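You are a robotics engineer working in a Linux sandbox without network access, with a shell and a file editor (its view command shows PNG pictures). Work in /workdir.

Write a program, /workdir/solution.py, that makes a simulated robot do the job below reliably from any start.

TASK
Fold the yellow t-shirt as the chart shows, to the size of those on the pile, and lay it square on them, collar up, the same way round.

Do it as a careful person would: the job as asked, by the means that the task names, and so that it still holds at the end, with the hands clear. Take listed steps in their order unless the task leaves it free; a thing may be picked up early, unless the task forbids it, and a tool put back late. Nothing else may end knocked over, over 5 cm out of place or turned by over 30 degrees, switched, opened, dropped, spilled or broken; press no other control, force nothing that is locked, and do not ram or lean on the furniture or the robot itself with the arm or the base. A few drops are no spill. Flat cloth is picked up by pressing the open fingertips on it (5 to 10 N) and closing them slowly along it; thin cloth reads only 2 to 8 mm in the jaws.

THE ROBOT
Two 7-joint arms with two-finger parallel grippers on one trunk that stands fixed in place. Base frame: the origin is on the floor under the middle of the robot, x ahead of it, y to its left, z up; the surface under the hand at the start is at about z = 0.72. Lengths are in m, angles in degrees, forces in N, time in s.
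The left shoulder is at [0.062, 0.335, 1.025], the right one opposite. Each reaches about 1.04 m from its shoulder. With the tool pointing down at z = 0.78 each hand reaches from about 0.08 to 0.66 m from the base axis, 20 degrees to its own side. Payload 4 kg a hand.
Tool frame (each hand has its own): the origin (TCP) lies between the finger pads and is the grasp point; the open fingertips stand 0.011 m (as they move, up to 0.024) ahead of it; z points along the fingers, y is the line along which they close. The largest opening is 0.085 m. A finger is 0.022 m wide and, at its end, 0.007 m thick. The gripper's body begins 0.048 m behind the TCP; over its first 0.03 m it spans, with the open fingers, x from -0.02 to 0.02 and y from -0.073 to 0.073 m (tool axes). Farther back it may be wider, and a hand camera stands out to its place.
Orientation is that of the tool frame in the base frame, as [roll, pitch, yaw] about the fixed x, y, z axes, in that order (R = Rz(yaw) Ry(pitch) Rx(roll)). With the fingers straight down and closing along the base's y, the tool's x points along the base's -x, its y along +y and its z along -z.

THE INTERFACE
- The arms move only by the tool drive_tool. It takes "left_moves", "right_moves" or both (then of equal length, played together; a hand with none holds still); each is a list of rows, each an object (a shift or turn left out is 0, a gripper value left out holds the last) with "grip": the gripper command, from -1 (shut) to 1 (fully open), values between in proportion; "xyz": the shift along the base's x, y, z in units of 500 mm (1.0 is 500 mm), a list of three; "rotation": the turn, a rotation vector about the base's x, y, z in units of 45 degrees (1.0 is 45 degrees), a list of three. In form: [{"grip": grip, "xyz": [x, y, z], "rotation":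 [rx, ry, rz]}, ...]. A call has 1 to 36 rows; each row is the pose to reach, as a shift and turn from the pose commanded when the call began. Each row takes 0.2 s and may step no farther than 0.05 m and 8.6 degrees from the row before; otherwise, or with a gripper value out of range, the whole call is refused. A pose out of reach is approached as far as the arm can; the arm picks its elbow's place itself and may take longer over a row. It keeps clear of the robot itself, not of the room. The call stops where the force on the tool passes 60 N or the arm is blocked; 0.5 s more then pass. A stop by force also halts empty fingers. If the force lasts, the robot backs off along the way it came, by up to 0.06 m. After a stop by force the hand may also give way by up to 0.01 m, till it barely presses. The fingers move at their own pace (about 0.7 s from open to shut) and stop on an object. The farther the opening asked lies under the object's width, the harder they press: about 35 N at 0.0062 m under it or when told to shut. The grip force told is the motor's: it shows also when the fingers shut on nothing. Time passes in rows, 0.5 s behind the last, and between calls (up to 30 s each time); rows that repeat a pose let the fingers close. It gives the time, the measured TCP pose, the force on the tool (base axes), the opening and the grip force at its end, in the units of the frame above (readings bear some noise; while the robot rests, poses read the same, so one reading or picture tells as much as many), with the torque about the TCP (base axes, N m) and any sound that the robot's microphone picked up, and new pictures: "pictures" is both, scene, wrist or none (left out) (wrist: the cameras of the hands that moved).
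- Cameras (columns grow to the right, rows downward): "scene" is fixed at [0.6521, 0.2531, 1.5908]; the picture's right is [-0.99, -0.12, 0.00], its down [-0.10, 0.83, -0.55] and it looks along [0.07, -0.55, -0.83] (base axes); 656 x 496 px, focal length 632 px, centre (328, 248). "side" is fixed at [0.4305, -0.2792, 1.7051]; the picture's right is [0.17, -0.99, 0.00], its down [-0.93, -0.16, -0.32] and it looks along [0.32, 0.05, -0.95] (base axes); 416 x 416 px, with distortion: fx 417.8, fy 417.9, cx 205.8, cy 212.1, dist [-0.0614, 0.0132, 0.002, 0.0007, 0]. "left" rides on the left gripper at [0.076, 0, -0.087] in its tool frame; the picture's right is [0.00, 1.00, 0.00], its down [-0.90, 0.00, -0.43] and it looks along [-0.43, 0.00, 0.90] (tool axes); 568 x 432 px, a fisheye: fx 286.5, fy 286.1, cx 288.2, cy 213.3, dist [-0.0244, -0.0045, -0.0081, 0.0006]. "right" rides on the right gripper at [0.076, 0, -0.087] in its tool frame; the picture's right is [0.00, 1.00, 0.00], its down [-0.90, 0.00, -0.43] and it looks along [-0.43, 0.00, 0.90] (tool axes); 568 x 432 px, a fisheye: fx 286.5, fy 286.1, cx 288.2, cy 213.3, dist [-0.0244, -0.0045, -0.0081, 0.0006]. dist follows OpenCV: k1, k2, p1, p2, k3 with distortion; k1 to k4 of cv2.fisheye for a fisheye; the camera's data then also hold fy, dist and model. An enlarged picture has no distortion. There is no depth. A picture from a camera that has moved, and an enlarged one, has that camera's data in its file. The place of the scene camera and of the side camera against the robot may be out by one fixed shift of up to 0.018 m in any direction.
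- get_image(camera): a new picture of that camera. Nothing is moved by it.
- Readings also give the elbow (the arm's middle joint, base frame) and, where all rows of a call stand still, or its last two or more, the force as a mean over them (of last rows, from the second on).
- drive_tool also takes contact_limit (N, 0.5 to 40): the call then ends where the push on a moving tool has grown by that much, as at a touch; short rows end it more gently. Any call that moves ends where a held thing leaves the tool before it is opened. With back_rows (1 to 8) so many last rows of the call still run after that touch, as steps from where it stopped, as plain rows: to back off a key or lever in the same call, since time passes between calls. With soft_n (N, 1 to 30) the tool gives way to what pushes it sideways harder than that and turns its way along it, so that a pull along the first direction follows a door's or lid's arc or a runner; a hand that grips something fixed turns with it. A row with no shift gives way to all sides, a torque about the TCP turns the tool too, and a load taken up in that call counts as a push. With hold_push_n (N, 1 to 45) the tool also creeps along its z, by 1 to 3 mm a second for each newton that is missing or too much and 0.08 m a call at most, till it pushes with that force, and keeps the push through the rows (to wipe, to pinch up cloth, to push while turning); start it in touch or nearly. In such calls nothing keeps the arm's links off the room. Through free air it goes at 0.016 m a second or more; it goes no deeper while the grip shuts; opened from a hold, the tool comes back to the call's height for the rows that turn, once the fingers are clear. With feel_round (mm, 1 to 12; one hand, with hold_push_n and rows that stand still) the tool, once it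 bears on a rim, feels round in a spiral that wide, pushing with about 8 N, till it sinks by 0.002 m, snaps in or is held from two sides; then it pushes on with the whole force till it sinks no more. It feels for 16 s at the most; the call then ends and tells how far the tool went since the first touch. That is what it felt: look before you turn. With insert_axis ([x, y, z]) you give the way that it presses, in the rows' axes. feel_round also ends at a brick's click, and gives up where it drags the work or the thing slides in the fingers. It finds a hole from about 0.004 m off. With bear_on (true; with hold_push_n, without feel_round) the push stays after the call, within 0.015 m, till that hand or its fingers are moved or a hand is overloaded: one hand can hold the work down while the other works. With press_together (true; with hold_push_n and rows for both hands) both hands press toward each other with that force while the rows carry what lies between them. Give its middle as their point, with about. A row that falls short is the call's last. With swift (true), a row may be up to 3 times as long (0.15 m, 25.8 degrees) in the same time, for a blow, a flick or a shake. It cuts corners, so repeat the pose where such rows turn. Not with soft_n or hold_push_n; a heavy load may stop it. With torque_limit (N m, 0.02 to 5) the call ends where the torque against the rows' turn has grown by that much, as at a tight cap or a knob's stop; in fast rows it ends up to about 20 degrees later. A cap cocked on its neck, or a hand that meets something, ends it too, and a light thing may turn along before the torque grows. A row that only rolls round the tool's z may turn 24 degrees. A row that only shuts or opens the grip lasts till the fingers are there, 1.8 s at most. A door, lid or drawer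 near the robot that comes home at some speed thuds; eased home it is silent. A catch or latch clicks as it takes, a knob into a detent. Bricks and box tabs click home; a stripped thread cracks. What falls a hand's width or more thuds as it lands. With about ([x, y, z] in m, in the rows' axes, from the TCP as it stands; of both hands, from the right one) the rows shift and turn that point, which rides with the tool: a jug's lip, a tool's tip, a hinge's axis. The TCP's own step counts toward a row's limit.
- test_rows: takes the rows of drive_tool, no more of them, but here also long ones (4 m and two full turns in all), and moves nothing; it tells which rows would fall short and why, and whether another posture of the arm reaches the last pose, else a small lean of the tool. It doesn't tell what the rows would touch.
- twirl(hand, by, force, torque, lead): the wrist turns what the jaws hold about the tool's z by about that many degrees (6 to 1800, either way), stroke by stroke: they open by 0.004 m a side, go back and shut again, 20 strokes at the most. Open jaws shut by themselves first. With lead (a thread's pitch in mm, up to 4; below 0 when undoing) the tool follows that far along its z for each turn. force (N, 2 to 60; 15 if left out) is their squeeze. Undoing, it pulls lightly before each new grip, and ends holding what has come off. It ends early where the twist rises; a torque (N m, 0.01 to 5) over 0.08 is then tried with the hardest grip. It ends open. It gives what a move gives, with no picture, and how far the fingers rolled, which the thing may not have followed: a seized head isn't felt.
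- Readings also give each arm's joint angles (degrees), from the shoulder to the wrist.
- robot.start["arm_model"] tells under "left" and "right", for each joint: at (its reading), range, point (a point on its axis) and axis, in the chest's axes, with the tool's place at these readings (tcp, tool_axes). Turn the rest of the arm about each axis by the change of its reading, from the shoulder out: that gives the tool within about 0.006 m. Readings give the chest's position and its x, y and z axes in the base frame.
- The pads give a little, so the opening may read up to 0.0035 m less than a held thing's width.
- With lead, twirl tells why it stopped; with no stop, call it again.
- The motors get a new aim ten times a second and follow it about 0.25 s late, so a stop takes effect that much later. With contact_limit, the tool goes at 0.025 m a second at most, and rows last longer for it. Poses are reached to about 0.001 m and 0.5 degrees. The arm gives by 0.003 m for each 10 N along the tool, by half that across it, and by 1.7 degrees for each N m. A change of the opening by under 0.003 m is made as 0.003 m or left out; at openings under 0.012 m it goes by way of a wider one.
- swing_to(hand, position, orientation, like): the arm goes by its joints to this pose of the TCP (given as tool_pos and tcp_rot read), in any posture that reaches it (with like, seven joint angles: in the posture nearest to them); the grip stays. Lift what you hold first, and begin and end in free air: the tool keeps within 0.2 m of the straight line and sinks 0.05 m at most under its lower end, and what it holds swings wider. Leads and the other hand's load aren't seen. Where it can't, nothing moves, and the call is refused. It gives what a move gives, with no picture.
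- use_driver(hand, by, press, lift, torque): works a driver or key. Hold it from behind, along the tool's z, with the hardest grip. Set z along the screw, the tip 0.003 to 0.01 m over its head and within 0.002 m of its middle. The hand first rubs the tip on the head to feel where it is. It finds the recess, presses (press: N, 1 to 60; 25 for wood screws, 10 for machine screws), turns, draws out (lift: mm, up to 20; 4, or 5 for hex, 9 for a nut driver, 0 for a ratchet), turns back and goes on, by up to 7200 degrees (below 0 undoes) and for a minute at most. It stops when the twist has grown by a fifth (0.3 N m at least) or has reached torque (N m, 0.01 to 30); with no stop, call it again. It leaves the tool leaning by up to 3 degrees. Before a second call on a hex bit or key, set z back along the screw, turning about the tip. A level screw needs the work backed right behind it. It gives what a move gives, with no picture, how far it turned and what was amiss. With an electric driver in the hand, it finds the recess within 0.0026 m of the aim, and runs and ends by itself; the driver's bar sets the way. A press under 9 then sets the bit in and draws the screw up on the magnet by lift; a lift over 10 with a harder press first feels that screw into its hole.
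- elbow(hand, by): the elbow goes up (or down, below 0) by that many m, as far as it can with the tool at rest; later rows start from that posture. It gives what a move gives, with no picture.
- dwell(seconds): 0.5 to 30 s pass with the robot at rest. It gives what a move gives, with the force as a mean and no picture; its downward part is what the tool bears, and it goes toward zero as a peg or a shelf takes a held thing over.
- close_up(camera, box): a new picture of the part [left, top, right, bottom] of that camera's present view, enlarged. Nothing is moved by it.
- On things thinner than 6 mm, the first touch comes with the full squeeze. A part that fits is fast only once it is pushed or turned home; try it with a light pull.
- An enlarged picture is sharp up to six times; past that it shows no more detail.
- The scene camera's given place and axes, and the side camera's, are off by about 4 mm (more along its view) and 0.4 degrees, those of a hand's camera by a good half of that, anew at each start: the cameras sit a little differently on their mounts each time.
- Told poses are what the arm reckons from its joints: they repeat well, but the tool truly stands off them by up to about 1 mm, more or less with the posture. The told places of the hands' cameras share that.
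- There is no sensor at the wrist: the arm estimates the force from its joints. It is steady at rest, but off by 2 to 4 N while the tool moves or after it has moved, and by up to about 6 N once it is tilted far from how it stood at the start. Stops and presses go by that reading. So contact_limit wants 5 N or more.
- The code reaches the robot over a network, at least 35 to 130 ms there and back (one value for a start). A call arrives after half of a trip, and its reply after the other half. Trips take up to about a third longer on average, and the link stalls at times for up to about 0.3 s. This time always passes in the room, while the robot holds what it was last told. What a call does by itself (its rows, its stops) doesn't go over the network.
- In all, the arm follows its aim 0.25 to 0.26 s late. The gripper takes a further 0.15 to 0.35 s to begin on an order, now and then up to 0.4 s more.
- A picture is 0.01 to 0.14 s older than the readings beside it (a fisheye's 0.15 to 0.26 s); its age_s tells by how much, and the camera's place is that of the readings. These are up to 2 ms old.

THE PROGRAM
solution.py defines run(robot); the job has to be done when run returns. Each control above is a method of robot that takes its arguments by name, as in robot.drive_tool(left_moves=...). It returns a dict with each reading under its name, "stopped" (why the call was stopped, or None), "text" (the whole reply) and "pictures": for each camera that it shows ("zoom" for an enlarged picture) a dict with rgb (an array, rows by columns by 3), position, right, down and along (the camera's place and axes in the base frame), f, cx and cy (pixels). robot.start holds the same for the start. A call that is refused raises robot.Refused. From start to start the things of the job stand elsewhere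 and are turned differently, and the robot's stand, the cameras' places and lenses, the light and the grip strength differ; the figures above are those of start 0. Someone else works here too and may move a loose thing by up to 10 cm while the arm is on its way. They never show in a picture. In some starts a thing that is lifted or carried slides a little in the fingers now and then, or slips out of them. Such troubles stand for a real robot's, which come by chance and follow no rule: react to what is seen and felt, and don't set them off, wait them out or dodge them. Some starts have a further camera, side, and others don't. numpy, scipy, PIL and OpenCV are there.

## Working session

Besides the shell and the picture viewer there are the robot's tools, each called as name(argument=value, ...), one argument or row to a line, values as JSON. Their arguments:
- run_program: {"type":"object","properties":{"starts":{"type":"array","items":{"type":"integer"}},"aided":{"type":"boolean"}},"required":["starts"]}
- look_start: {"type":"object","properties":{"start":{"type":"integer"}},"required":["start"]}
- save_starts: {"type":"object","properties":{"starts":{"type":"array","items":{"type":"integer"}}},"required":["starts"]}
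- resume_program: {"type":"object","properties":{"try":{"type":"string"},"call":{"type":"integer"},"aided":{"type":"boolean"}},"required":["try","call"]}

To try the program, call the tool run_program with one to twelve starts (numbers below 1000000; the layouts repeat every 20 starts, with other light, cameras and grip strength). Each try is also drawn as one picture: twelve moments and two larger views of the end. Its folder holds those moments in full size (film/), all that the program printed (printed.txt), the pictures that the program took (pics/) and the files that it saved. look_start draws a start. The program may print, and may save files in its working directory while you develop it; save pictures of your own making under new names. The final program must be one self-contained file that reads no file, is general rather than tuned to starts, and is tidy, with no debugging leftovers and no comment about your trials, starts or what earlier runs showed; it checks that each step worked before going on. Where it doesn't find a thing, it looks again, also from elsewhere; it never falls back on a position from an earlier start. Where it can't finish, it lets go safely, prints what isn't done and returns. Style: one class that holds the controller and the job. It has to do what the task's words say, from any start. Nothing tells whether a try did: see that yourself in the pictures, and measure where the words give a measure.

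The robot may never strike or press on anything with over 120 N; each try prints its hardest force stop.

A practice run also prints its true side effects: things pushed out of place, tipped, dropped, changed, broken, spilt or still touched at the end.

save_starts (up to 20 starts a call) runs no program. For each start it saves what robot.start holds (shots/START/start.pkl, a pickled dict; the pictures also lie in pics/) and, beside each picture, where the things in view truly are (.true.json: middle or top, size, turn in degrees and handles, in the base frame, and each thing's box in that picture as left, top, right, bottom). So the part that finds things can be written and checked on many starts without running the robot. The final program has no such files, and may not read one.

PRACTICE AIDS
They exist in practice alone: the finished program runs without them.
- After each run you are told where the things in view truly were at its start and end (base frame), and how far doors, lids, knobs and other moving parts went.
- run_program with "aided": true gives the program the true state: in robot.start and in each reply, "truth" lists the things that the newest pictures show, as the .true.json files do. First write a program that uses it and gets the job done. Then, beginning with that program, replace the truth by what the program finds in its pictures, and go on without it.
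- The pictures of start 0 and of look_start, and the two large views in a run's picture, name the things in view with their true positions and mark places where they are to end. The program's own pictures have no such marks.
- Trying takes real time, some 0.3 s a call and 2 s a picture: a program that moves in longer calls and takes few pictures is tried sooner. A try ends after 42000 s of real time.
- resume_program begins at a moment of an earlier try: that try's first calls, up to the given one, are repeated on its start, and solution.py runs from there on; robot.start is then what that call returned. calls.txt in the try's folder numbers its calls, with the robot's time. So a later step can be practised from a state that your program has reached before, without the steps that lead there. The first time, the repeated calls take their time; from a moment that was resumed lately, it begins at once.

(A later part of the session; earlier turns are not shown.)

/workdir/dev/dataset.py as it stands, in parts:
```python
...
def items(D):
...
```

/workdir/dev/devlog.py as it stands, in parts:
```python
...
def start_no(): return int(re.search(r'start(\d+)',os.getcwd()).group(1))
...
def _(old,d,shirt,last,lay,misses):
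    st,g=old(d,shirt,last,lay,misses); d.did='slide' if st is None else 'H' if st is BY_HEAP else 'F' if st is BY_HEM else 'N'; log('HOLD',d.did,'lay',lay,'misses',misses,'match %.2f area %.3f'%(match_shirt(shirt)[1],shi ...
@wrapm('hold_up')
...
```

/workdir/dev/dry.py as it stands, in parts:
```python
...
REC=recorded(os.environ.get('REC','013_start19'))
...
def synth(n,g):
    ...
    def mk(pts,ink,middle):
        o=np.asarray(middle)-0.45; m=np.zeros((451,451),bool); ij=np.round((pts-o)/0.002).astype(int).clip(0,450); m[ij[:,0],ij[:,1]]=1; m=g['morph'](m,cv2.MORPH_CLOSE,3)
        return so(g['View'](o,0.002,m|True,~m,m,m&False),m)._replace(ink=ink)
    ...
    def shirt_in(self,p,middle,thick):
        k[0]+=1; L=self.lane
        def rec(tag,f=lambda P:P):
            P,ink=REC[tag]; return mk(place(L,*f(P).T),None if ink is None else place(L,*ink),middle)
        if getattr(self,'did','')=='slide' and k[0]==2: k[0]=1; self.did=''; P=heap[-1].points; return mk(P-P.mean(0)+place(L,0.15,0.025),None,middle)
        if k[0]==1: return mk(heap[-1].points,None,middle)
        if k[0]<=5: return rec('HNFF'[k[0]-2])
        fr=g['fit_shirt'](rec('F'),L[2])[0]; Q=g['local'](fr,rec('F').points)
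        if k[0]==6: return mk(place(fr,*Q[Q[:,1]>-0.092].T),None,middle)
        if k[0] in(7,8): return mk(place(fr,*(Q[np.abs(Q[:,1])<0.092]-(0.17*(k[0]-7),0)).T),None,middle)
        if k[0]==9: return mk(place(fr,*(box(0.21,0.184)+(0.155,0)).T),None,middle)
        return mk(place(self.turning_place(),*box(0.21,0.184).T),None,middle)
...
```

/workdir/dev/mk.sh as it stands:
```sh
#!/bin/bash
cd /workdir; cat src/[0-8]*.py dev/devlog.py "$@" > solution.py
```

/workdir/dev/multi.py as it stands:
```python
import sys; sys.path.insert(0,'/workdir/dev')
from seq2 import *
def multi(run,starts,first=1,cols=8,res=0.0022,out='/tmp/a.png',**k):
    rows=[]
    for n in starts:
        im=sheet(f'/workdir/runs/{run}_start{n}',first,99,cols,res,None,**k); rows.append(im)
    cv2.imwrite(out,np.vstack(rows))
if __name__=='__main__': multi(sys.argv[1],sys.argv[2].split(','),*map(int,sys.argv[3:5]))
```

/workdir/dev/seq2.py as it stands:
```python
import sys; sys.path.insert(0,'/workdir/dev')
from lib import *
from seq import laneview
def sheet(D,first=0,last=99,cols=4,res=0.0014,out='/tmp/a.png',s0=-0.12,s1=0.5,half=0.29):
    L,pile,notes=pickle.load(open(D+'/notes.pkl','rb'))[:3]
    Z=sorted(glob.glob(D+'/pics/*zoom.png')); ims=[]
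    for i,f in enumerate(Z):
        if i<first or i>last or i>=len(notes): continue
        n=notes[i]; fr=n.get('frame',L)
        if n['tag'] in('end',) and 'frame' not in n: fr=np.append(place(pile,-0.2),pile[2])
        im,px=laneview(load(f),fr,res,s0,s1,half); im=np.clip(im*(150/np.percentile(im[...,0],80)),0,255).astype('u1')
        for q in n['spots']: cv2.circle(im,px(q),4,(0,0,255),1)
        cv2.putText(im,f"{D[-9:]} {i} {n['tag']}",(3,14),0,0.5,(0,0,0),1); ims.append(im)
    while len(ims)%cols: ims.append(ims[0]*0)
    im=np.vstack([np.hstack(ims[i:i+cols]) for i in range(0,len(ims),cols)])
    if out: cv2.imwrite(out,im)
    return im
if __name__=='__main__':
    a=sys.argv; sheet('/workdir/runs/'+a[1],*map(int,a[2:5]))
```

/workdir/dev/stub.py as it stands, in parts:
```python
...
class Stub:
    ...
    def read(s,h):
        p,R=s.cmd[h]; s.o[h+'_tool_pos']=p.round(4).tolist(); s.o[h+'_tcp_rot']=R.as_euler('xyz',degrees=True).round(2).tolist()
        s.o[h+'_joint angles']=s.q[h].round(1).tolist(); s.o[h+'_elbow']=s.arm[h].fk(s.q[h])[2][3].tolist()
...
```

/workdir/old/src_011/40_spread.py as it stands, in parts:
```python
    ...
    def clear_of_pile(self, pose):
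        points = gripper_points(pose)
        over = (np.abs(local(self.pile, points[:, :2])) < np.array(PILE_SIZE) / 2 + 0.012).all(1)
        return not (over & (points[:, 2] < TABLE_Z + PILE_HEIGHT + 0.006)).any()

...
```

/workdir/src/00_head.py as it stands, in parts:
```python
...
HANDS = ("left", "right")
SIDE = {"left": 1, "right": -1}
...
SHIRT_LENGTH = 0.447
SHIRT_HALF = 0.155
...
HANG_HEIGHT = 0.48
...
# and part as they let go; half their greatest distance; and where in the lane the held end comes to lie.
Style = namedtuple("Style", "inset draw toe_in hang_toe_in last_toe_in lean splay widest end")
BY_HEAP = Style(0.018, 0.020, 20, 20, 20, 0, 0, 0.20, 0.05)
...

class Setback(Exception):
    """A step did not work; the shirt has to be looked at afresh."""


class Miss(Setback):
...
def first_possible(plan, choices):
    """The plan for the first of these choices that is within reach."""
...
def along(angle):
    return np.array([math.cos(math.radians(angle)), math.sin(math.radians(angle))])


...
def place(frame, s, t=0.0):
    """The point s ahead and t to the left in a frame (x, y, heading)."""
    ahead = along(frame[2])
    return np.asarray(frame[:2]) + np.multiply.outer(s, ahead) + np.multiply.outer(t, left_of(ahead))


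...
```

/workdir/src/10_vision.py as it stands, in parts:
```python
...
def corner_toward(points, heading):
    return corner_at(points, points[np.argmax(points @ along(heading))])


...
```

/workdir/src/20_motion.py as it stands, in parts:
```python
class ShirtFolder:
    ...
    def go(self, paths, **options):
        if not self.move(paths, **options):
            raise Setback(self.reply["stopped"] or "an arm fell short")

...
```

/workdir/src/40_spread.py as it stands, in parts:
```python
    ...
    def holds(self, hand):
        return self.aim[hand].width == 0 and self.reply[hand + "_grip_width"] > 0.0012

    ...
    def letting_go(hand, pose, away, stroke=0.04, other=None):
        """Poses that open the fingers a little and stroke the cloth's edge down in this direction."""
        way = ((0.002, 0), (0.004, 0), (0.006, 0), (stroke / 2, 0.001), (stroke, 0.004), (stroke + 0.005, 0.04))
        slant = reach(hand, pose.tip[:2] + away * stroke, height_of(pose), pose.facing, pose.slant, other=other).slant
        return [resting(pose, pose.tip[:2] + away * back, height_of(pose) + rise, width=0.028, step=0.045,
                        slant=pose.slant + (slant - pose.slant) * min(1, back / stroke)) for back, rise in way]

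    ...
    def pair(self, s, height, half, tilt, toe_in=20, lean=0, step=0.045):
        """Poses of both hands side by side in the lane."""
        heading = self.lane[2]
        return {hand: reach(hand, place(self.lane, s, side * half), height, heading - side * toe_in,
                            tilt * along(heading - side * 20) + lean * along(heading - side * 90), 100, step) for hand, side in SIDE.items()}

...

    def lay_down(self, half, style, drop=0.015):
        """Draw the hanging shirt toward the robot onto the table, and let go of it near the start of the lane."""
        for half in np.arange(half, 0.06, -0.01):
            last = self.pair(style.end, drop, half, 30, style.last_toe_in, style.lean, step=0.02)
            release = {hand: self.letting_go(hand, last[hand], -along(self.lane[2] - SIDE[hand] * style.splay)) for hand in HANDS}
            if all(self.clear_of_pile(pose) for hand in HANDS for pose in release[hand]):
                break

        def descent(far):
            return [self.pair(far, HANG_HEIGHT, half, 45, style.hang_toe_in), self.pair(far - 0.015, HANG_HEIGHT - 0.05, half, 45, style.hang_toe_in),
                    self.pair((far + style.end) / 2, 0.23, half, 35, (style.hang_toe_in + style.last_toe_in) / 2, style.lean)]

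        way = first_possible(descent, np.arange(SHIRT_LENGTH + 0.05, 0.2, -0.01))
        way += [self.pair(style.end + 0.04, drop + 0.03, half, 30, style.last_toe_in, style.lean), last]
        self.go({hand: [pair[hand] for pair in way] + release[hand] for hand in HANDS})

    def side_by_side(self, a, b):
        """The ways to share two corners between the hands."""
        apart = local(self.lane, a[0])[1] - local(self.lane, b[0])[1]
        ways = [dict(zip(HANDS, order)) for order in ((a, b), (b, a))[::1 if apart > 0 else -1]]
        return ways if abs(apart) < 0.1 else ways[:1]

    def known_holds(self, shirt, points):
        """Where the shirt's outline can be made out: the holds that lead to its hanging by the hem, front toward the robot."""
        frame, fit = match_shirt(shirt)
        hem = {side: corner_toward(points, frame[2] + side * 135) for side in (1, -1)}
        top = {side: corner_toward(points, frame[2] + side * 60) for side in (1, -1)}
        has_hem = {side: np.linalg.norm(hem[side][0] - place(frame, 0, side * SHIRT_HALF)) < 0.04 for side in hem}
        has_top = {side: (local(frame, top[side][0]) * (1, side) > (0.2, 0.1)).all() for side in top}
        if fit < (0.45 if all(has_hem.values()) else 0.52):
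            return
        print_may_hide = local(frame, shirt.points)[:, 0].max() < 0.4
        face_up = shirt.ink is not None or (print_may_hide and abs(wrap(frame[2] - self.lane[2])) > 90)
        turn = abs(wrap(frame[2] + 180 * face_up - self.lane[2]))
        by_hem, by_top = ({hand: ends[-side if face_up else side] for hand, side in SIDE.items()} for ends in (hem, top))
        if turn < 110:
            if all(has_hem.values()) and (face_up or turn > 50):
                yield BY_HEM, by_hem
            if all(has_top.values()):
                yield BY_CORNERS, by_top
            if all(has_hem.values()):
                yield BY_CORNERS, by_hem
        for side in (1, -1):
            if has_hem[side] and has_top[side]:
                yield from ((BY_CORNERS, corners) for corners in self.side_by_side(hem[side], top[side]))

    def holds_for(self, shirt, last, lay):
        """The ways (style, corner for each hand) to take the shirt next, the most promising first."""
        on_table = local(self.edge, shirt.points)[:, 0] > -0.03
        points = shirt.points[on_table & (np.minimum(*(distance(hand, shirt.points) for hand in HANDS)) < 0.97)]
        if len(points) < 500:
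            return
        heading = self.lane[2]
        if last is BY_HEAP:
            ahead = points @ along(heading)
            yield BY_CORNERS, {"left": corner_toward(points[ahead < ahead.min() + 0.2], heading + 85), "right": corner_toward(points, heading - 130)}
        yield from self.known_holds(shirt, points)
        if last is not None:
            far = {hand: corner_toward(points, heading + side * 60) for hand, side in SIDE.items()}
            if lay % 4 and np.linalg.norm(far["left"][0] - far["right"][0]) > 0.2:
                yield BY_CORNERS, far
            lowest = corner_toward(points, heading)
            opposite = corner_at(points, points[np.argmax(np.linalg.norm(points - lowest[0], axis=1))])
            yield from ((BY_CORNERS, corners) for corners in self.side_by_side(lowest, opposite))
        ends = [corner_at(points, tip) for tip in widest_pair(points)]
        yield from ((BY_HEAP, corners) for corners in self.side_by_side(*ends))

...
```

View /tmp/a.png

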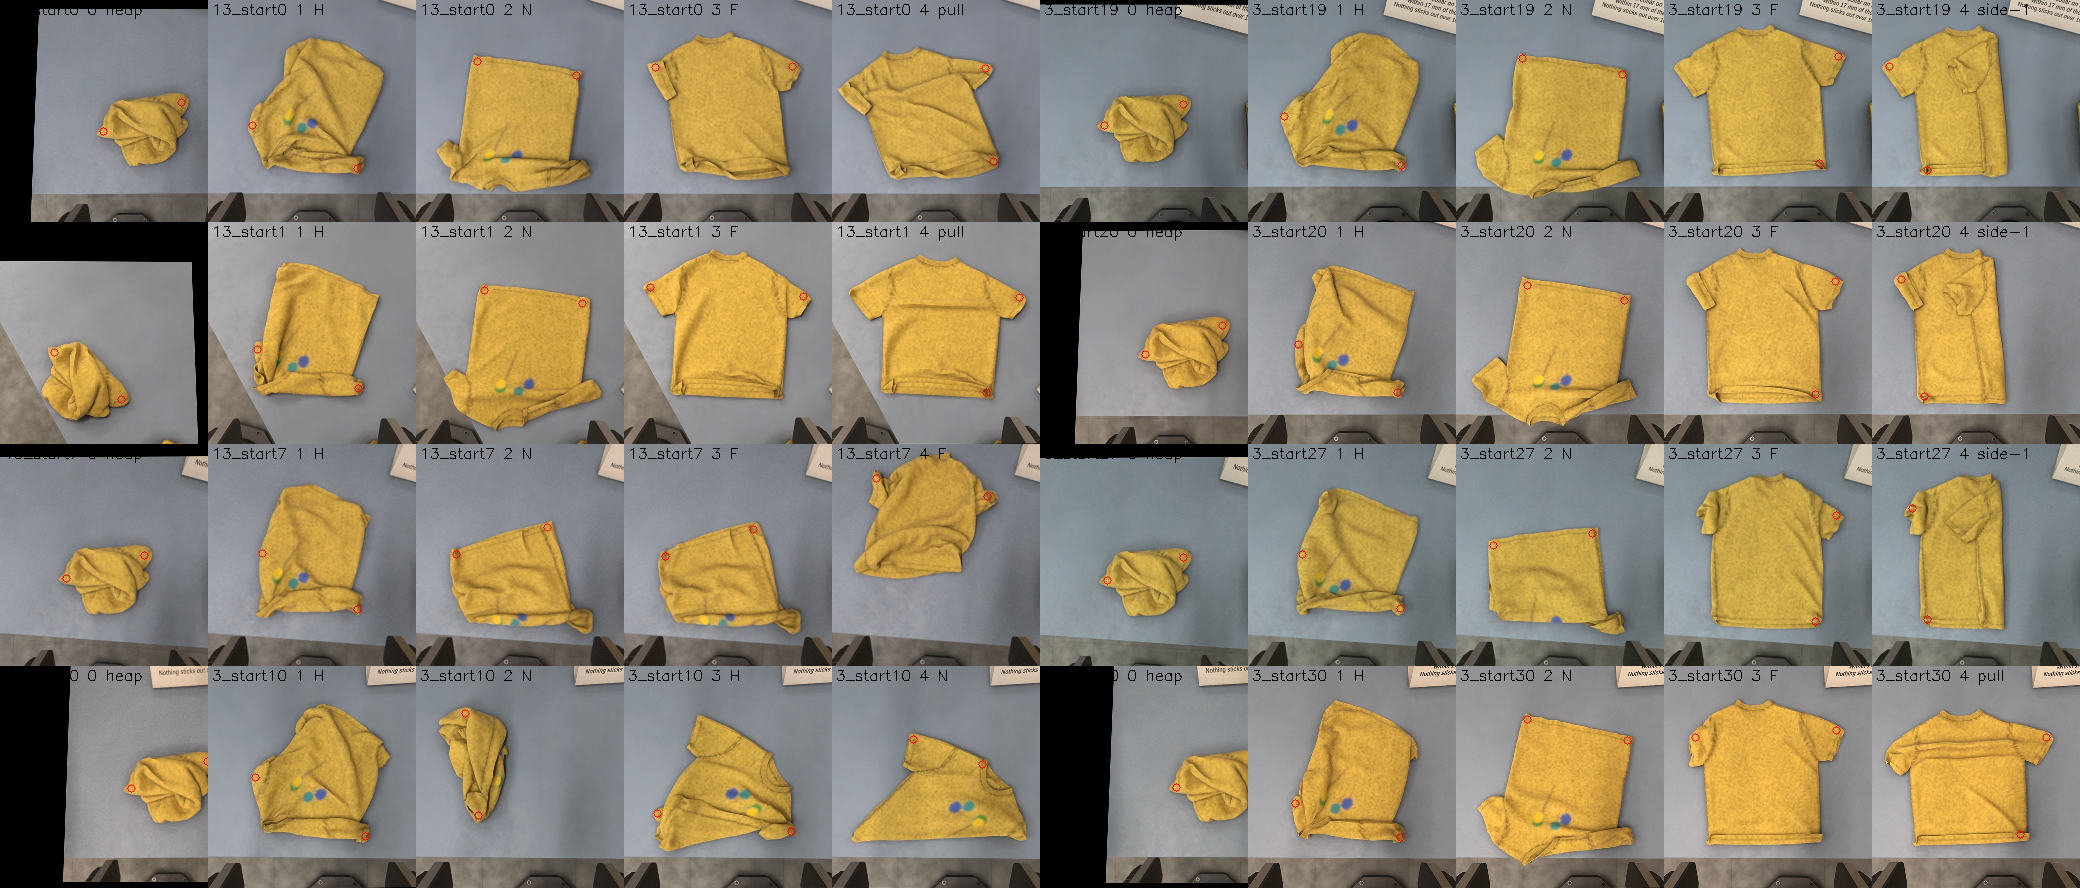

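```bash
cd /workdir; cp -r src old/src14a; python3 - <<'E'
import re
def sub(f,a,b,n=1):
    s=open(f).read(); assert s.count(a)>=1,(f,a); open(f,'w').write(s.replace(a,b) if n==0 else s.replace(a,b,n))
f='src/00_head.py'
s=open(f).read(); i=s.index('Style = namedtuple'); j=s.index('\n\n\nclass Setback')
s=s[:i]+'''Style = namedtuple("Style", "inset draw toe_in hang_toe_in last_toe_in lean splay widest near away")
BY_HEAP = Style(0.018, 0.020, 20, 20, 20, 0, 0, 0.20, 0.05, False)
BY_CORNERS = Style(0.013, 0.016, 20, 20, 20, 0, 0, 0.21, 0.02, False)
BY_TOP = Style(0.013, 0.016, 20, 20, 20, 0, 0, 0.21, -0.10, True)
BY_HEM = Style(0.022, 0.004, 0, 0, 0, 0, 40, 0.17, 0.025, False)
BY_FAR_HEM = Style(0.022, 0.004, 45, 90, 130, 0, 40, 0.17, 0.025, False)'''+s[j:]
open(f,'w').write(s)
f='src/40_spread.py'
s=open(f).read(); i=s.index('    def lay_down'); j=s.index('    def side_by_side')
s=s[:i]+'''    def lay_down(self, half, style):
        """Draw the hanging shirt along the lane onto the table, and let go of it."""
        onward, drop = (1, 0.05) if style.away else (-1, 0.015)

        def descent(span):
            half, far = span
            start, end = (style.near, far)[::onward]
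            tilt = 25 if style.away else 45
            way = [self.pair(start, HANG_HEIGHT, half, tilt, style.hang_toe_in),
                   self.pair(start + 0.015 * onward, HANG_HEIGHT - 0.05, half, tilt, style.hang_toe_in),
                   self.pair((start + end) / 2, 0.23, half, 35, (style.hang_toe_in + style.last_toe_in) / 2, style.lean),
                   self.pair(end - 0.04 * onward, drop + 0.03, half, 30, style.last_toe_in, style.lean),
                   self.pair(end, drop, half, 30, style.last_toe_in, style.lean, step=0.02)]
            return {hand: [pair[hand] for pair in way] + self.letting_go(hand, way[-1][hand], -along(self.lane[2] - SIDE[hand] * style.splay))
                    for hand in HANDS}

        for half in np.arange(half, 0.06, -0.01):
            paths = first_possible(descent, [(half, far) for far in np.arange(0.40 if style.away else SHIRT_LENGTH + 0.05, 0.2, -0.01)])
            if all(self.clear_of_pile(pose) for path in paths.values() for pose in path):
                break
        self.go(paths)

'''+s[j:]
s=s.replace('''            if all(has_hem.values()) and (face_up or turn > 50):
                yield BY_HEM, by_hem
            if all(has_top.values()):
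                yield BY_CORNERS, by_top
            if all(has_hem.values()):
                yield BY_CORNERS, by_hem
''','''            holds = [(BY_FAR_HEM if face_up else BY_HEM, by_hem)] * all(has_hem.values()) + [(BY_TOP, by_top)] * all(has_top.values())
            yield from holds[::-1 if last in (BY_HEM, BY_FAR_HEM) else 1]
''').replace('def known_holds(self, shirt, points):','def known_holds(self, shirt, points, last):').replace('self.known_holds(shirt, points)','self.known_holds(shirt, points, last)')
s=s.replace('''            yield BY_CORNERS, {"left": corner_toward(points[ahead < ahead.min() + 0.2], heading + 85), "right": corner_toward(points, heading - 130)}
''','''            yield BY_TOP, {"left": corner_toward(points[ahead < ahead.min() + 0.2], heading + 85), "right": corner_toward(points, heading - 130)}
        if last is BY_TOP and last.away:
            near = {hand: corner_toward(points, heading + side * 145) for hand, side in SIDE.items()}
            if abs(np.linalg.norm(near["left"][0] - near["right"][0]) - 2 * SHIRT_HALF) < 0.05:
                yield BY_HEM, near
''')
open(f,'w').write(s)
sub('dev/devlog.py',"'F' if st is BY_HEM else 'N'","'F' if st is BY_HEM else 'G' if st is BY_FAR_HEM else 'T' if st is BY_TOP else 'N'")
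sub('dev/dry.py',"        if k[0]<=5: return rec('HNFF'[k[0]-2])\n","""        if k[0]==3 and g['BY_TOP'].away: P=REC['N'][0]; return mk(place(L,0.38-P[:,0],P[:,1]),None,middle)
        if k[0]<=5: return rec('HNFF'[k[0]-2])
""")
E
cat > dev/e9.py <<'E'

def setup(robot):
    global BY_HEM,BY_TOP
    V={0:Style(0.022,0.004,0,0,0,0,40,0.17,0.025,False),1:Style(0.022,0.004,-45,-45,-45,0,45,0.17,0.025,False),
       2:Style(0.022,0.004,90,90,90,0,10,0.17,0.025,False),3:Style(0.016,0.012,0,0,0,0,40,0.17,0.025,False)}
    v={29:0,36:3,23:1,35:0,26:2,37:1,31:3,28:9}.get(start_no(),0)
    if v==9: BY_TOP=BY_TOP._replace(near=0.021,away=False)
    else: BY_HEM=V[v]
E
dev/mk.sh dev/e9.py; python3 dev/dry.py 29 36 23 35 26 31 28 2>&1 | tail; for n in 29 23 26; do grep -v '^ ' /tmp/x_start$n/log.txt | grep -v TRUTH | head -12; done;  grep lay_down /tmp/x_start29/log.txt
```

```text
29 t 179 emin -0.43 gap -0.000 at 95 [] 0 [] [' (.515,.400,-4.000) (-.010,.009,-.014,-.014,-.014) S']
36 t 164 emin -0.36 gap 0.015 at 148 [] 0 [] [' (.470,.420,.000) (-.010,.010,-.008,-.006,-.010) SHI']
23 t 175 emin -0.65 gap -0.023 at 105 [] 0 [] [' (.620,-.330,12.000) (-.017,.002,-.019,-.019,.046) S']
35 t 164 emin -0.35 gap 0.035 at 148 [] 0 [] [' (.475,.385,.000) (.006,.028,.021,.002,.005) SHIRT (']
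26 t 169 emin -0.65 gap -0.006 at 107 [] 0 [] [' (.535,.085,4.000) (.064,.102,.126,.051,.064) SHIRT ']
31 t 163 emin -0.54 gap 0.012 at 96 [] 0 [] [' (.505,.265,.000) (.041,.070,.110,.028,.029) SHIRT (']
28 t 161 emin -0.51 gap -0.004 at 88 [] 0 [] [' (.525,.100,4.000) (.068,.106,.131,.043,.063) SHIRT ']
PILE (.702,.084,19.715) EDGE (.523,.298,.278) LANE (.515,.400,-4.000) (-.010,.009,-.014,-.014,-.014) SHIRT (.727,.423)
HOLD slide lay 0 misses 0 match 0.28 area 0.043
HOLD H lay 1 misses 0 match 0.28 area 0.043
GRIPS r f36 s(53,39) l f-4 s(10,-1)
HALF 0.118 -> 0.200
HOLD T lay 2 misses 0 match 0.35 area 0.106
GRIPS r f-4 s(26,-2) l f-44 s(7,-7)
HALF 0.175 -> 0.210
HOLD F lay 3 misses 0 match 0.81 area 0.128
GRIPS r f5 s(18,2) l f5 s(10,1)
HALF 0.135 -> 0.170
FIT True (-.016,-.013) 6 err 0.0062 hem 0.032
PILE (.519,-.564,-40.305) EDGE (.534,-.269,-44.201) LANE (.620,-.330,12.000) (-.017,.002,-.019,-.019,.046) SHIRT (.721,-.338)
HOLD H lay 0 misses 0 match 0.28 area 0.038
GRIPS l f-23 s(37,-16) r f17 s(10,3)
HALF 0.116 -> 0.200
HOLD T lay 1 misses 0 match 0.35 area 0.106
GRIPS l f-28 s(21,-11) r f12 s(10,2)
HALF 0.174 -> 0.210
HOLD F lay 2 misses 0 match 0.81 area 0.128
GRIPS l f91 s(0,-30) r f-23 s(9,-4)
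HALF 0.136 -> 0.170
FIT True (-.017,-.011) 6 err 0.0064 hem 0.033
EDGES -1 ['(0,163,159,156,156,156,156,213,236,214,136)', '(0,157,157,159,159,161,197,222,240,179,96)'] (.047,.157,.000,.339,.240,.000) hem 0.033
PILE (.663,-.295,20.961) EDGE (.478,.052,-.100) LANE (.535,.085,4.000) (.064,.102,.126,.051,.064) SHIRT (.655,-.067)
HOLD H lay 0 misses 0 match 0.31 area 0.038
GRIPS r f44 s(7,7) l f4 s(10,1)
HALF 0.110 -> 0.200
HOLD T lay 1 misses 0 match 0.36 area 0.106
GRIPS l f-36 s(8,-6) r f4 s(10,1)
HALF 0.175 -> 0.210
HOLD F lay 2 misses 0 match 0.79 area 0.128
GRIPS r f102 s(-2,10) l f-78 s(2,-10)
HALF 0.133 -> 0.170
FIT True (-.016,-.010) 6 err 0.0063 hem 0.032
EDGES -1 ['(0,161,158,156,157,156,156,215,237,213,133)', '(0,157,157,157,159,160,192,219,237,180,94)'] (.048,.156,.000,.342,.237,.000) hem 0.032
 lay_down 30r 0s t=36 L(.534,.599,.781) F(0,0,0) w28.0 J(-66,49,-32,101,-10,24,79) R(.506,.200,.781) F(0,0,0) w28.0 J(82,58,42,84,-29,26,-24)
 lay_down 32r 0s t=58 L(.884,.585,.822) F(0,0,0) w28.0 J(-36,66,-28,56,2,21,55) R(.854,.166,.823) F(0,0,0) w28.0 J(41,70,17,57,9,-5,-38)
 lay_down 29r 0s t=78 L(.519,.599,.784) F(0,0,0) w28.0 J(-70,49,-35,103,-6,24,56) R(.492,.202,.784) F(0,0,0) w28.0 J(67,51,11,84,31,26,-92)
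```

```bash
cd /workdir; sed -i 's/v={29:0,36:3,23:1,35:0,26:2,37:1,31:3,28:9}/v={29:0,36:3,23:0,35:1,26:2,37:1,31:3,28:9}/' dev/e9.py; dev/mk.sh dev/e9.py;  python3 dev/dry.py 23 35 | tail; grep -v TRUTH /tmp/x_start23/log.txt | cut -c1-170 | sed -n 25,62p
```

```text
23 t 180 emin -0.65 gap -0.003 at 107 [] 0 [] [' (.620,-.330,12.000) (-.017,.002,-.019,-.019,.046) S']
35 t 167 emin -0.37 gap 0.035 at 151 [] 0 [] [' (.475,.385,.000) (.006,.028,.021,.002,.005) SHIRT (']
GRIPS l f6 s(32,3) r f22 s(9,4)
 approach 18r 0s t=56 L(.646,-.208,.755) F(0,0,0) w40.0 J(57,72,13,41,19,53,-70) R(.750,-.491,.751) F(0,0,0) w40.0 J(-15,64,3,52,-10,57,43)
 pinch 10r 0s t=59 L(.649,-.224,.725) F(0,0,0) w4.0 J(57,77,13,34,18,55,-70) R(.745,-.475,.721) F(0,0,0) w4.0 J(-14,64,2,55,-10,53,42)
 hold_up 14r 0s t=62 L(.838,-.154,1.214) F(0,0,0) w4.0 J(44,46,16,41,21,29,-64) R(.891,-.402,1.213) F(0,0,0) w4.0 J(-24,42,-15,43,-34,49,41)
 hold_up 1r 0s t=63 L(.829,-.112,1.212) F(0,0,0) w4.0 J(40,44,10,40,18,38,-56) R(.900,-.444,1.211) F(0,0,0) w4.0 J(-28,45,-17,41,-37,48,46)
HALF 0.135 -> 0.170
 lay_down 29r 0s t=69 L(.578,-.177,.783) F(0,0,0) w28.0 J(61,57,15,71,18,35,-81) R(.644,-.487,.783) F(0,0,0) w28.0 J(-28,46,0,93,-47,35,78)
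 look_from 15r 0s t=73 R(.656,-.322,1.140) F(0,0,0) w85.0 J(9,23,19,63,-15,74,21) L(.595,.403,1.040) F(0,0,0) w85.0 J(-8,24,-1,75,0,70,-0)
FIT True (-.017,-.011) 6 err 0.0064 hem 0.033
 approach 19r 0s t=77 L(.667,-.240,.761) F(0,0,0) w85.0 J(62,77,19,39,27,46,-79) R(.706,-.399,.757) F(0,0,0) w85.0 J(-8,52,6,84,-29,30,52)
 smooth_hem 9r 0s t=80 L(.576,-.269,.749) F(0,0,0) w85.0 J(72,75,22,48,28,46,-88) R(.615,-.428,.745) F(0,0,0) w85.0 J(-19,47,-3,102,-31,17,63)
 look_from 18r 0s t=84 R(.656,-.322,1.140) F(0,0,0) w85.0 J(7,23,16,63,-14,74,20) L(.595,.403,1.040) F(0,0,0) w85.0 J(-8,24,1,75,-0,70,0)
EDGES -1 ['(0,163,159,156,156,156,156,213,236,214,136)', '(0,157,157,159,159,161,197,222,240,179,96)'] (.047,.157,.000,.339,.240,.000) hem 0.033
GRIPS l f-46 s(46,-48) r f10 s(55,10)
 approach 23r 0s t=89 L(.671,-.451,.759) F(0,0,0) w40.0 J(61,87,25,35,-11,-4,-17) R(.992,-.447,.758) F(0,0,0) w40.0 J(-21,80,-22,42,-40,12,72)
 pinch 10r 0s t=92 L(.684,-.441,.729) F(0,0,0) w4.0 J(59,90,24,33,-10,-6,-17) R(.991,-.431,.728) F(0,0,0) w4.0 J(-21,83,-26,43,-40,8,76)
 carry_over 10r 0s t=94 L(.673,-.398,.740) F(0,0,0) w4.0 J(57,82,15,52,-2,-17,-16) R(.925,-.230,.741) F(0,0,0) w4.0 J(-6,73,-28,69,-37,-20,63)
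 carry_over 6r 0s t=96 L(.669,-.380,.780) F(0,0,0) w28.0 J(56,75,14,59,0,-19,-16) R(.911,-.187,.781) F(0,0,0) w28.0 J(14,64,7,68,-74,1,70)
 look_from 20r 0s t=101 R(.656,-.322,1.140) F(0,0,0) w85.0 J(28,28,55,64,-35,79,33) L(.595,.403,1.040) F(0,0,0) w85.0 J(-20,26,-20,74,10,71,-7)
 swing 0s t=104 right True (-4,23,-3,63,-4,73,14) 
EDGES -1 ['(0,163,159,156,156,156,156,213,236,214,136)', '(0,91,92,92,91,92,92,91,92,92,91)'] () hem 0.033
EDGES 1 ['(0,159,156,154,154,154,154,213,235,207,128)', '(0,94,94,94,94,94,94,93,93,93,92)'] (.055,.158,.000,.353,.238,.000) hem 0.032
GRIPS r f18 s(32,10) l f18 s(63,20)
 approach 17r 0s t=108 R(.872,-.010,.755) F(0,0,0) w40.0 J(23,72,2,42,2,32,-7) L(.611,-.176,.759) F(0,0,0) w40.0 J(70,80,10,51,66,66,-125)
 pinch 10r 0s t=110 R(.878,-.024,.725) F(0,0,0) w4.0 J(22,74,1,42,2,30,-5) L(.618,-.191,.729) F(0,0,0) w4.0 J(69,86,9,42,65,67,-122)
 carry_over 10r 0s t=113 L(.644,-.279,.741) F(0,0,0) w4.0 J(68,83,10,43,69,51,-132) R(.953,-.265,.747) F(0,0,0) w4.0 J(-2,74,-11,43,1,24,20)
 carry_over 6r 0s t=115 R(.966,-.308,.789) F(0,0,0) w28.0 J(-7,72,-14,43,1,24,24) L(.654,-.310,.786) F(0,0,0) w28.0 J(67,80,10,42,70,47,-132)
 look_from 18r 0s t=119 R(.656,-.322,1.140) F(0,0,0) w85.0 J(-8,23,-11,62,-0,72,12) L(.595,.403,1.040) F(0,0,0) w85.0 J(-27,28,-32,74,16,72,-12)
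EDGES 1 ['(0,89,89,89,90,90,90,91,91,91,91)', '(0,94,94,94,94,94,94,93,93,93,92)'] () hem 0.031
STRIP (.218,.013) 7 (.405,.184)
GRIPS l f-71 s(13,-23) r f-71 s(0,15)
 approach 19r 0s t=123 L(.626,-.278,.757) F(0,0,0) w45.0 J(33,75,-41,40,41,47,12) R(.659,-.394,.755) F(0,0,0) w45.0 J(-12,58,4,67,-21,61,-46)
 pinch 11r 0s t=126 L(.643,-.273,.725) F(0,0,0) w4.0 J(33,79,-41,37,41,47,15) R(.677,-.388,.723) F(0,0,0) w4.0 J(-11,62,4,62,-21,61,-46)
 fold_hem 14r 0s t=130 L(.641,-.273,.883) F(0,0,0) w4.0 J(29,62,-41,54,43,39,6) R(.679,-.387,.879) F(0,0,0) w4.0 J(-13,45,3,69,-21,63,-47)
COLLAR (-.000,-.001)
 carry_over 7r 0s t=132 L(.798,-.221,.753) F(0,0,0) w4.0 J(20,82,-44,41,45,22,24) R(.836,-.334,.748) F(0,0,0) w4.0 J(-7,68,2,45,-24,53,-51)
 carry_over 6r 0s t=133 L(.841,-.206,.799) F(0,0,0) w28.0 J(18,81,-46,39,46,18,26) R(.879,-.320,.795) F(0,0,0) w28.0 J(-6,68,2,40,-25,52,-53)
 look_from 17r 0s t=137 R(.656,-.322,1.140) F(0,0,0) w85.0 J(-7,23,-9,62,-1,72,12) L(.595,.403,1.040) F(0,0,0) w85.0 J(-29,28,-35,74,18,72,-14)
```

run_program(
  starts=[29,36,23,35,26,37,31,28],
  aided=true,
)

```text
start 29: the program ran to its end; ended at 222 s after 93 calls; force stops 0; side effects: none; picture: runs/014_start29/film.png
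truly, at the start (base frame, m): yellow t-shirt middle [0.721, 0.411, 0.746], its own corners (two of the hem, then the upper outer ends) [[0.74, 0.409, 0.721], [0.693, 0.456, 0.721], [0.662, 0.486, 0.725], [0.803, 0.357, 0.721]], the middle of its top edge [0.692, 0.522, 0.721], 24% lying open; folded yellow t-shirt middle [0.702, 0.081, 0.751], turned -71.0 degrees; folded yellow t-shirt middle [0.715, 0.08, 0.73], turned -74.0 degrees
truly, at the end (base frame, m): yellow t-shirt middle [0.7, 0.081, 0.777], its own corners (two of the hem, then the upper outer ends) [[0.765, 0.153, 0.777], [0.794, -0.013, 0.735], [0.765, 0.031, 0.777], [0.697, 0.089, 0.768]], the middle of its top edge [0.79, 0.153, 0.765], 27% lying open; folded yellow t-shirt middle [0.702, 0.081, 0.751], turned -71.0 degrees; folded yellow t-shirt middle [0.715, 0.08, 0.73], turned -74.0 degrees

start 36: the program ran to its end; ended at 270 s after 97 calls; force stops 0; side effects: print tee is still touched; picture: runs/014_start36/film.png
truly, at the start (base frame, m): yellow t-shirt middle [0.67, 0.355, 0.746], its own corners (two of the hem, then the upper outer ends) [[0.689, 0.356, 0.721], [0.635, 0.395, 0.721], [0.6, 0.42, 0.725], [0.76, 0.314, 0.721]], the middle of its top edge [0.624, 0.46, 0.721], 24% lying open; folded yellow t-shirt middle [0.738, 0.114, 0.751], turned -89.0 degrees
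truly, at the end (base frame, m): yellow t-shirt middle [0.555, 0.44, 0.762], its own corners (two of the hem, then the upper outer ends) [[0.505, 0.37, 0.899], [0.498, 0.447, 0.908], [0.605, 0.532, 0.741], [0.604, 0.449, 0.747]], the middle of its top edge [0.716, 0.447, 0.722], 30% lying open; folded yellow t-shirt middle [0.738, 0.114, 0.751], turned -89.0 degrees; folded yellow t-shirt middle [0.748, 0.106, 0.73], turned -92.0 degrees

start 23: the program ran to its end; ended at 310 s after 125 calls; force stops 0; side effects: print tee is still touched; picture: runs/014_start23/film.png
truly, at the start (base frame, m): yellow t-shirt middle [0.713, -0.34, 0.746], its own corners (two of the hem, then the upper outer ends) [[0.724, -0.355, 0.721], [0.727, -0.288, 0.721], [0.729, -0.246, 0.725], [0.728, -0.437, 0.721]], the middle of its top edge [0.776, -0.243, 0.721], 24% lying open; folded yellow t-shirt middle [0.521, -0.565, 0.751], turned -130.0 degrees; folded yellow t-shirt middle [0.527, -0.577, 0.73], turned -133.0 degrees
truly, at the end (base frame, m): yellow t-shirt middle [0.903, -0.331, 1.107], its own corners (two of the hem, then the upper outer ends) [[0.824, -0.165, 1.201], [0.885, -0.345, 1.023], [0.912, -0.342, 1.073], [0.906, -0.269, 0.919]], the middle of its top edge [0.93, -0.455, 1.024], 17% lying open

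start 35: the program ran to its end; ended at 198 s after 77 calls; force stops 0; side effects: none; picture: runs/014_start35/film.png
truly, at the start (base frame, m): yellow t-shirt middle [0.653, 0.385, 0.746], its own corners (two of the hem, then the upper outer ends) [[0.667, 0.373, 0.721], [0.654, 0.439, 0.721], [0.645, 0.48, 0.725], [0.691, 0.294, 0.721]], the middle of its top edge [0.69, 0.494, 0.721], 24% lying open
truly, at the end (base frame, m): yellow t-shirt middle [0.727, 0.053, 0.777], its own corners (two of the hem, then the upper outer ends) [[0.842, 0.031, 0.766], [0.786, -0.054, 0.763], [0.75, -0.025, 0.787], [0.727, 0.061, 0.775]], the middle of its top edge [0.826, 0.027, 0.775], 25% lying open; folded yellow t-shirt middle [0.733, 0.058, 0.751], turned -106.0 degrees; folded yellow t-shirt middle [0.74, 0.048, 0.73], turned -109.0 degrees

start 26: the program ran to its end; ended at 238 s after 93 calls; force stops 0; side effects: none; picture: runs/014_start26/film.png
truly, at the start (base frame, m): yellow t-shirt middle [0.654, -0.073, 0.746], its own corners (two of the hem, then the upper outer ends) [[0.672, -0.078, 0.721], [0.635, -0.023, 0.721], [0.611, 0.012, 0.725], [0.724, -0.143, 0.721]], the middle of its top edge [0.648, 0.042, 0.721], 24% lying open; folded yellow t-shirt middle [0.664, -0.294, 0.751], turned -70.0 degrees; folded yellow t-shirt middle [0.677, -0.296, 0.73], turned -72.0 degrees
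truly, at the end (base frame, m): yellow t-shirt middle [0.678, -0.302, 0.775], its own corners (two of the hem, then the upper outer ends) [[0.723, -0.18, 0.737], [0.783, -0.344, 0.762], [0.737, -0.382, 0.778], [0.697, -0.257, 0.775]], the middle of its top edge [0.779, -0.281, 0.762], 30% lying open; folded yellow t-shirt middle [0.664, -0.294, 0.751], turned -70.0 degrees; folded yellow t-shirt middle [0.677, -0.296, 0.73], turned -72.0 degrees
Not done: the folded shirt does not lie square on the pile.

start 37: the program ran to its end; ended at 281 s after 87 calls; force stops 0; side effects: print tee is still touched; picture: runs/014_start37/film.png
truly, at the start (base frame, m): yellow t-shirt middle [0.638, -0.212, 0.746], its own corners (two of the hem, then the upper outer ends) [[0.645, -0.229, 0.721], [0.663, -0.165, 0.721], [0.674, -0.124, 0.725], [0.63, -0.31, 0.721]], the middle of its top edge [0.72, -0.132, 0.721], 24% lying open; folded yellow t-shirt middle [0.499, -0.426, 0.751], turned -144.0 degrees; folded yellow t-shirt middle [0.494, -0.442, 0.73], turned -147.0 degrees; folding chart middle [0.708, -0.741, 0.853], turned -115.0 degrees
truly, at the end (base frame, m): yellow t-shirt middle [0.832, -0.199, 1.085], its own corners (two of the hem, then the upper outer ends) [[0.742, -0.08, 0.891], [0.786, -0.323, 0.907], [0.88, -0.26, 1.195], [0.759, -0.087, 1.164]], the middle of its top edge [0.934, -0.181, 1.155], 22% lying open

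start 31: the program ran to its end; ended at 193 s after 75 calls; force stops 0; side effects: none; picture: runs/014_start31/film.png
truly, at the start (base frame, m): yellow t-shirt middle [0.657, 0.228, 0.746], its own corners (two of the hem, then the upper outer ends) [[0.676, 0.224, 0.721], [0.634, 0.276, 0.721], [0.607, 0.309, 0.725], [0.734, 0.165, 0.721]], the middle of its top edge [0.64, 0.342, 0.721], 24% lying open; folded yellow t-shirt middle [0.713, -0.107, 0.751], turned -71.0 degrees; folded yellow t-shirt middle [0.726, -0.108, 0.73], turned -74.0 degrees
truly, at the end (base frame, m): yellow t-shirt middle [0.709, -0.111, 0.774], its own corners (two of the hem, then the upper outer ends) [[0.785, 0.007, 0.764], [0.837, -0.172, 0.764], [0.735, -0.098, 0.767], [0.706, -0.147, 0.775]], the middle of its top edge [0.798, -0.056, 0.77], 30% lying open; folded yellow t-shirt middle [0.713, -0.107, 0.751], turned -71.0 degrees; folded yellow t-shirt middle [0.726, -0.108, 0.73], turned -74.0 degrees
Not done: the folded shirt does not lie square on the pile.

start 28: the program ran to its end; ended at 189 s after 74 calls; force stops 0; side effects: none; picture: runs/014_start28/film.png
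truly, at the start (base frame, m): yellow t-shirt middle [0.623, -0.043, 0.746], its own corners (two of the hem, then the upper outer ends) [[0.638, -0.055, 0.721], [0.621, 0.01, 0.721], [0.61, 0.051, 0.725], [0.666, -0.132, 0.721]], the middle of its top edge [0.653, 0.067, 0.721], 24% lying open; folded yellow t-shirt middle [0.698, -0.276, 0.751], turned -110.0 degrees; folded yellow t-shirt middle [0.704, -0.285, 0.73], turned -112.0 degrees
truly, at the end (base frame, m): yellow t-shirt middle [0.698, -0.293, 0.776], its own corners (two of the hem, then the upper outer ends) [[0.821, -0.289, 0.764], [0.75, -0.394, 0.759], [0.765, -0.278, 0.779], [0.69, -0.351, 0.775]], the middle of its top edge [0.803, -0.327, 0.769], 27% lying open; folded yellow t-shirt middle [0.698, -0.276, 0.751], turned -110.0 degrees; folded yellow t-shirt middle [0.704, -0.285, 0.73], turned -112.0 degrees
Not done: the folded shirt does not lie square on the pile.
```

```bash
cd /workdir; for n in 29 36 23 35; do echo == $n; grep -v '^ [a-z]' runs/014_start$n/log.txt | grep -v -e TRUTH -e GRIPS| cut -c1-260; done
```

```text
== 29
PILE (.699,.080,20.311) EDGE (.525,.308,-.197) LANE (.515,.395,-4.000) (-.007,.012,-.010,-.015,-.015) SHIRT (.730,.417)
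HOLD slide lay 0 misses 0 match 0.27 area 0.035
HOLD H lay 1 misses 0 match 0.27 area 0.037
HALF 0.118 -> 0.126
HOLD T lay 2 misses 0 match 0.37 area 0.089
HALF 0.159 -> 0.195
HOLD F lay 3 misses 0 match 0.73 area 0.103
HALF 0.135 -> 0.143
FIT True (-.030,-.020) 9 err 0.0086 hem 0.032
EDGES -1 ['(0,149,155,157,156,156,154,184,174,160,117)', '(0,156,160,163,165,167,189,178,209,182,90)'] (.069,.157,.000,.351,.207,.013) hem 0.061
EDGES -1 ['(0,61,155,153,152,153,152,182,170,158,109)', '(0,94,91,89,87,85,83,82,80,80,76)'] () hem 0.061
EDGES 1 ['(0,-34,154,154,154,157,157,189,179,168,128)', '(0,92,94,88,84,83,79,75,73,70,66)'] (.089,.154,.000,.353,.177,.000) hem 0.070
EDGES 1 ['(0,100,100,98,94,93,91,89,89,88,88)', '(0,92,92,86,84,81,77,75,71,70,66)'] () hem 0.052
STRIP (.182,.009) 4 (.380,.177)
SETBACK the fingers have missed the cloth
STRIP (.179,.010) 5 (.365,.177)
COLLAR (.012,-.033)
PACKET (.618,.365,-3.864) (.203,.176) over (3,3,13,7)
PACKET (.673,.425,163.000) (.204,.178) over (5,4,11,4)
PILE2 (.702,.078,19.455)
OVER (-7,17,9,5) True
STACK end centre (-.001,.004) corners ['(.097,.091)', '(-.079,.085)', '(-.089,-.082)', '(.070,-.119)'] neck (.108,.042) {'top_z': 0.818, 'lies_open': 0.27} [('(.001,.003)', 0), ('(.013,-.002)', -3)]
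END 75 min
== 36
PILE (.739,.116,.639) EDGE (.479,.285,.335) LANE (.465,.425,.000) (-.009,.011,-.011,-.009,-.010) SHIRT (.674,.361)
HOLD H lay 0 misses 0 match 0.26 area 0.034
HALF 0.091 -> 0.099
HOLD T lay 1 misses 0 match 0.38 area 0.063
HALF 0.142 -> 0.210
HOLD F lay 2 misses 0 match 0.65 area 0.096
HALF 0.123 -> 0.124
FIT False (-.071,.012) -1 err 0.0116 hem 0.068
HOLD N lay 3 misses 0 match 0.57 area 0.113
HALF 0.152 -> 0.154
HOLD N lay 4 misses 0 match 0.56 area 0.122
HALF 0.204 -> 0.210
HOLD N lay 5 misses 0 match 0.51 area 0.091
HALF 0.153 -> 0.165
HOLD T lay 6 misses 0 match 0.73 area 0.123
HALF 0.207 -> 0.211
HOLD F lay 7 misses 0 match 0.71 area 0.100
HALF 0.138 -> 0.146
FIT True (-.016,-.021) 6 err 0.0074 hem 0.019
EDGES -1 ['(134,144,149,152,154,155,158,191,189,177,126)', '(146,150,152,153,154,155,175,192,192,175,93)'] (.025,.148,.000,.360,.191,.019) hem 0.019
EDGES -1 ['(134,142,148,151,154,155,158,191,189,177,122)', '(88,85,79,74,66,62,58,56,53,50,52)'] () hem 0.019
EDGES 1 ['(80,154,156,155,154,152,150,178,176,162,115)', '(73,72,69,69,65,65,65,67,69,69,74)'] (.049,.154,.000,.363,.169,.000) hem 0.002
EDGES 1 ['(101,111,114,113,110,107,104,101,107,97,92)', '(68,69,66,67,64,64,64,66,67,68,72)'] () hem 0.010
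STRIP (.203,.026) 10 (.419,.174)
COLLAR (.007,.020)
SETBACK reach the right hand does not reach [0.75 0.43] ['work', 'fold', 'fold_hem', 'ways', 'arch', 'letting_go', 'reach']
TIMEUP
== 23
PILE (.521,-.562,-39.689) EDGE (.553,-.254,-44.689) LANE (.625,-.330,12.000) (-.022,-.002,-.023,-.020,.046) SHIRT (.728,-.343)
HOLD H lay 0 misses 0 match 0.28 area 0.034
HALF 0.114 -> 0.120
HOLD T lay 1 misses 0 match 0.37 area 0.087
HALF 0.144 -> 0.180
HOLD F lay 2 misses 0 match 0.65 area 0.107
HALF 0.126 -> 0.143
FIT False (-.063,.008) -4 err 0.0126 hem 0.071
HOLD T lay 3 misses 0 match 0.47 area 0.116
HALF 0.169 -> 0.178
FIT True (.036,-.013) 5 err 0.0069 hem 0.030
EDGES -1 ['(153,158,156,156,155,156,160,198,208,191,117)', '(159,154,156,156,158,159,203,222,240,197,95)'] (.024,.157,.000,.342,.239,.000) hem 0.006
EDGES -1 ['(151,155,154,153,153,154,177,199,206,184,107)', '(104,121,105,89,82,83,83,83,84,82,78)'] (.051,.121,.000) hem 0.007
EDGES -1 ['(153,158,156,156,156,157,177,202,208,186,107)', '(82,104,99,83,80,81,81,81,80,78,74)'] () hem 0.007
EDGES 1 ['(148,155,154,154,154,155,157,199,212,195,129)', '(46,107,105,91,81,81,81,81,80,78,76)'] (.038,.154,.000,.362,.206,.013) hem 0.019
SETBACK the fingers have missed the cloth
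EDGES 1 ['(142,155,157,156,155,156,157,198,211,176,129)', '(55,114,109,94,84,84,84,84,83,82,79)'] (.037,.152,.000,.347,.211,.011) hem 0.019
EDGES 1 ['(90,100,101,100,99,97,95,93,96,98,98)', '(55,114,109,94,84,84,84,84,83,82,79)'] () hem 0.017
STRIP (.202,.017) 10 (.421,.190)
COLLAR (.001,-.008)
PACKET (.777,-.301,18.491) (.209,.204) over (3,14,9,9)
  !! ['(.708,-.323,.775)'] stopped in row 2 (right hand): the held thing left the tool; the commanded pose is now the measured one | right joints allow a turn about the tool's z of: [340.0, -60.0] stopped in row 2 (right hand): the held thing left the tool; th
PACKET (.707,-.319,190.000) (.213,.202) over (6,11,7,8)
PILE2 (.512,-.575,-31.322)
SETBACK the fingers have missed the cloth
PACKET (.706,-.324,185.000) (.210,.204) over (6,11,8,10)
SETBACK the fingers have missed the cloth
PACKET (.705,-.329,180.000) (.206,.206) over (6,12,8,8)
SETBACK the fingers have missed the cloth
PACKET (.707,-.330,181.500) (.209,.207) over (6,12,7,9)
SETBACK the shirt is not folded square and to the pile's size
SETBACK the folded shirt could not be picked up
PILE (.511,-.584,-31.956) EDGE (.522,-.287,-44.534) LANE (.625,-.330,12.000) (-.022,-.002,-.023,-.020,.059) SHIRT (.711,-.342)
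HOLD H lay 0 misses 0 match 0.33 area 0.041
TIMEUP
== 35
PILE (.738,.061,-16.038) EDGE (.477,.337,.502) LANE (.475,.385,.000) (.006,.028,.021,.002,.003) SHIRT (.658,.394)
HOLD H lay 0 misses 0 match 0.27 area 0.034
HALF 0.114 -> 0.130
HOLD T lay 1 misses 0 match 0.28 area 0.092
HALF 0.163 -> 0.182
HOLD F lay 2 misses 0 match 0.73 area 0.102
HALF 0.129 -> 0.146
FIT True (-.019,.019) -5 err 0.0085 hem 0.019
EDGES -1 ['(152,155,155,157,159,160,164,193,197,184,123)', '(143,156,156,157,157,156,152,198,197,168,94)'] (.041,.155,.000,.347,.197,.016) hem 0.019
EDGES -1 ['(148,153,152,155,158,160,164,193,197,182,123)', '(71,74,72,71,67,62,60,58,59,59,58)'] () hem 0.018
EDGES 1 ['(0,157,156,153,153,152,151,163,180,176,141)', '(0,69,68,72,71,68,70,71,74,77,79)'] (.049,.157,.000,.385,.173,.000) hem 0.031
EDGES 1 ['(-15,85,92,97,99,98,91,89,86,85,83)', '(54,65,66,68,69,68,70,71,74,78,79)'] () hem 0.027
STRIP (.203,.016) -2 (.411,.163)
COLLAR (.018,-.006)
PACKET (.645,.395,-5.189) (.215,.168) over (3,2,9,5)
  !! ['(.636,.416,.777)'] stopped in row 2 (left hand): the held thing left the tool; the commanded pose is now the measured one | left joints allow a turn about the tool's z of: [340.0, -80.0] stopped in row 2 (left hand): the held thing left the tool; the co
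PACKET (.636,.415,167.500) (.218,.169) over (3,6,7,5)
PILE2 (.732,.056,-16.652)
OVER (-6,16,0,-5) True
STACK end centre (-.004,-.004) corners ['(-.089,.082)', '(-.099,-.072)', '(.082,-.097)', '(.110,.072)'] neck (.098,-.001) {'top_z': 0.806, 'lies_open': 0.25} [('(-.000,.003)', 1), ('(.009,-.005)', -2)]
END 67 min
```

```bash
cd /workdir; python3 dev/multi.py 014 29,36,23,35 1 9
```

```text
(no output)
```

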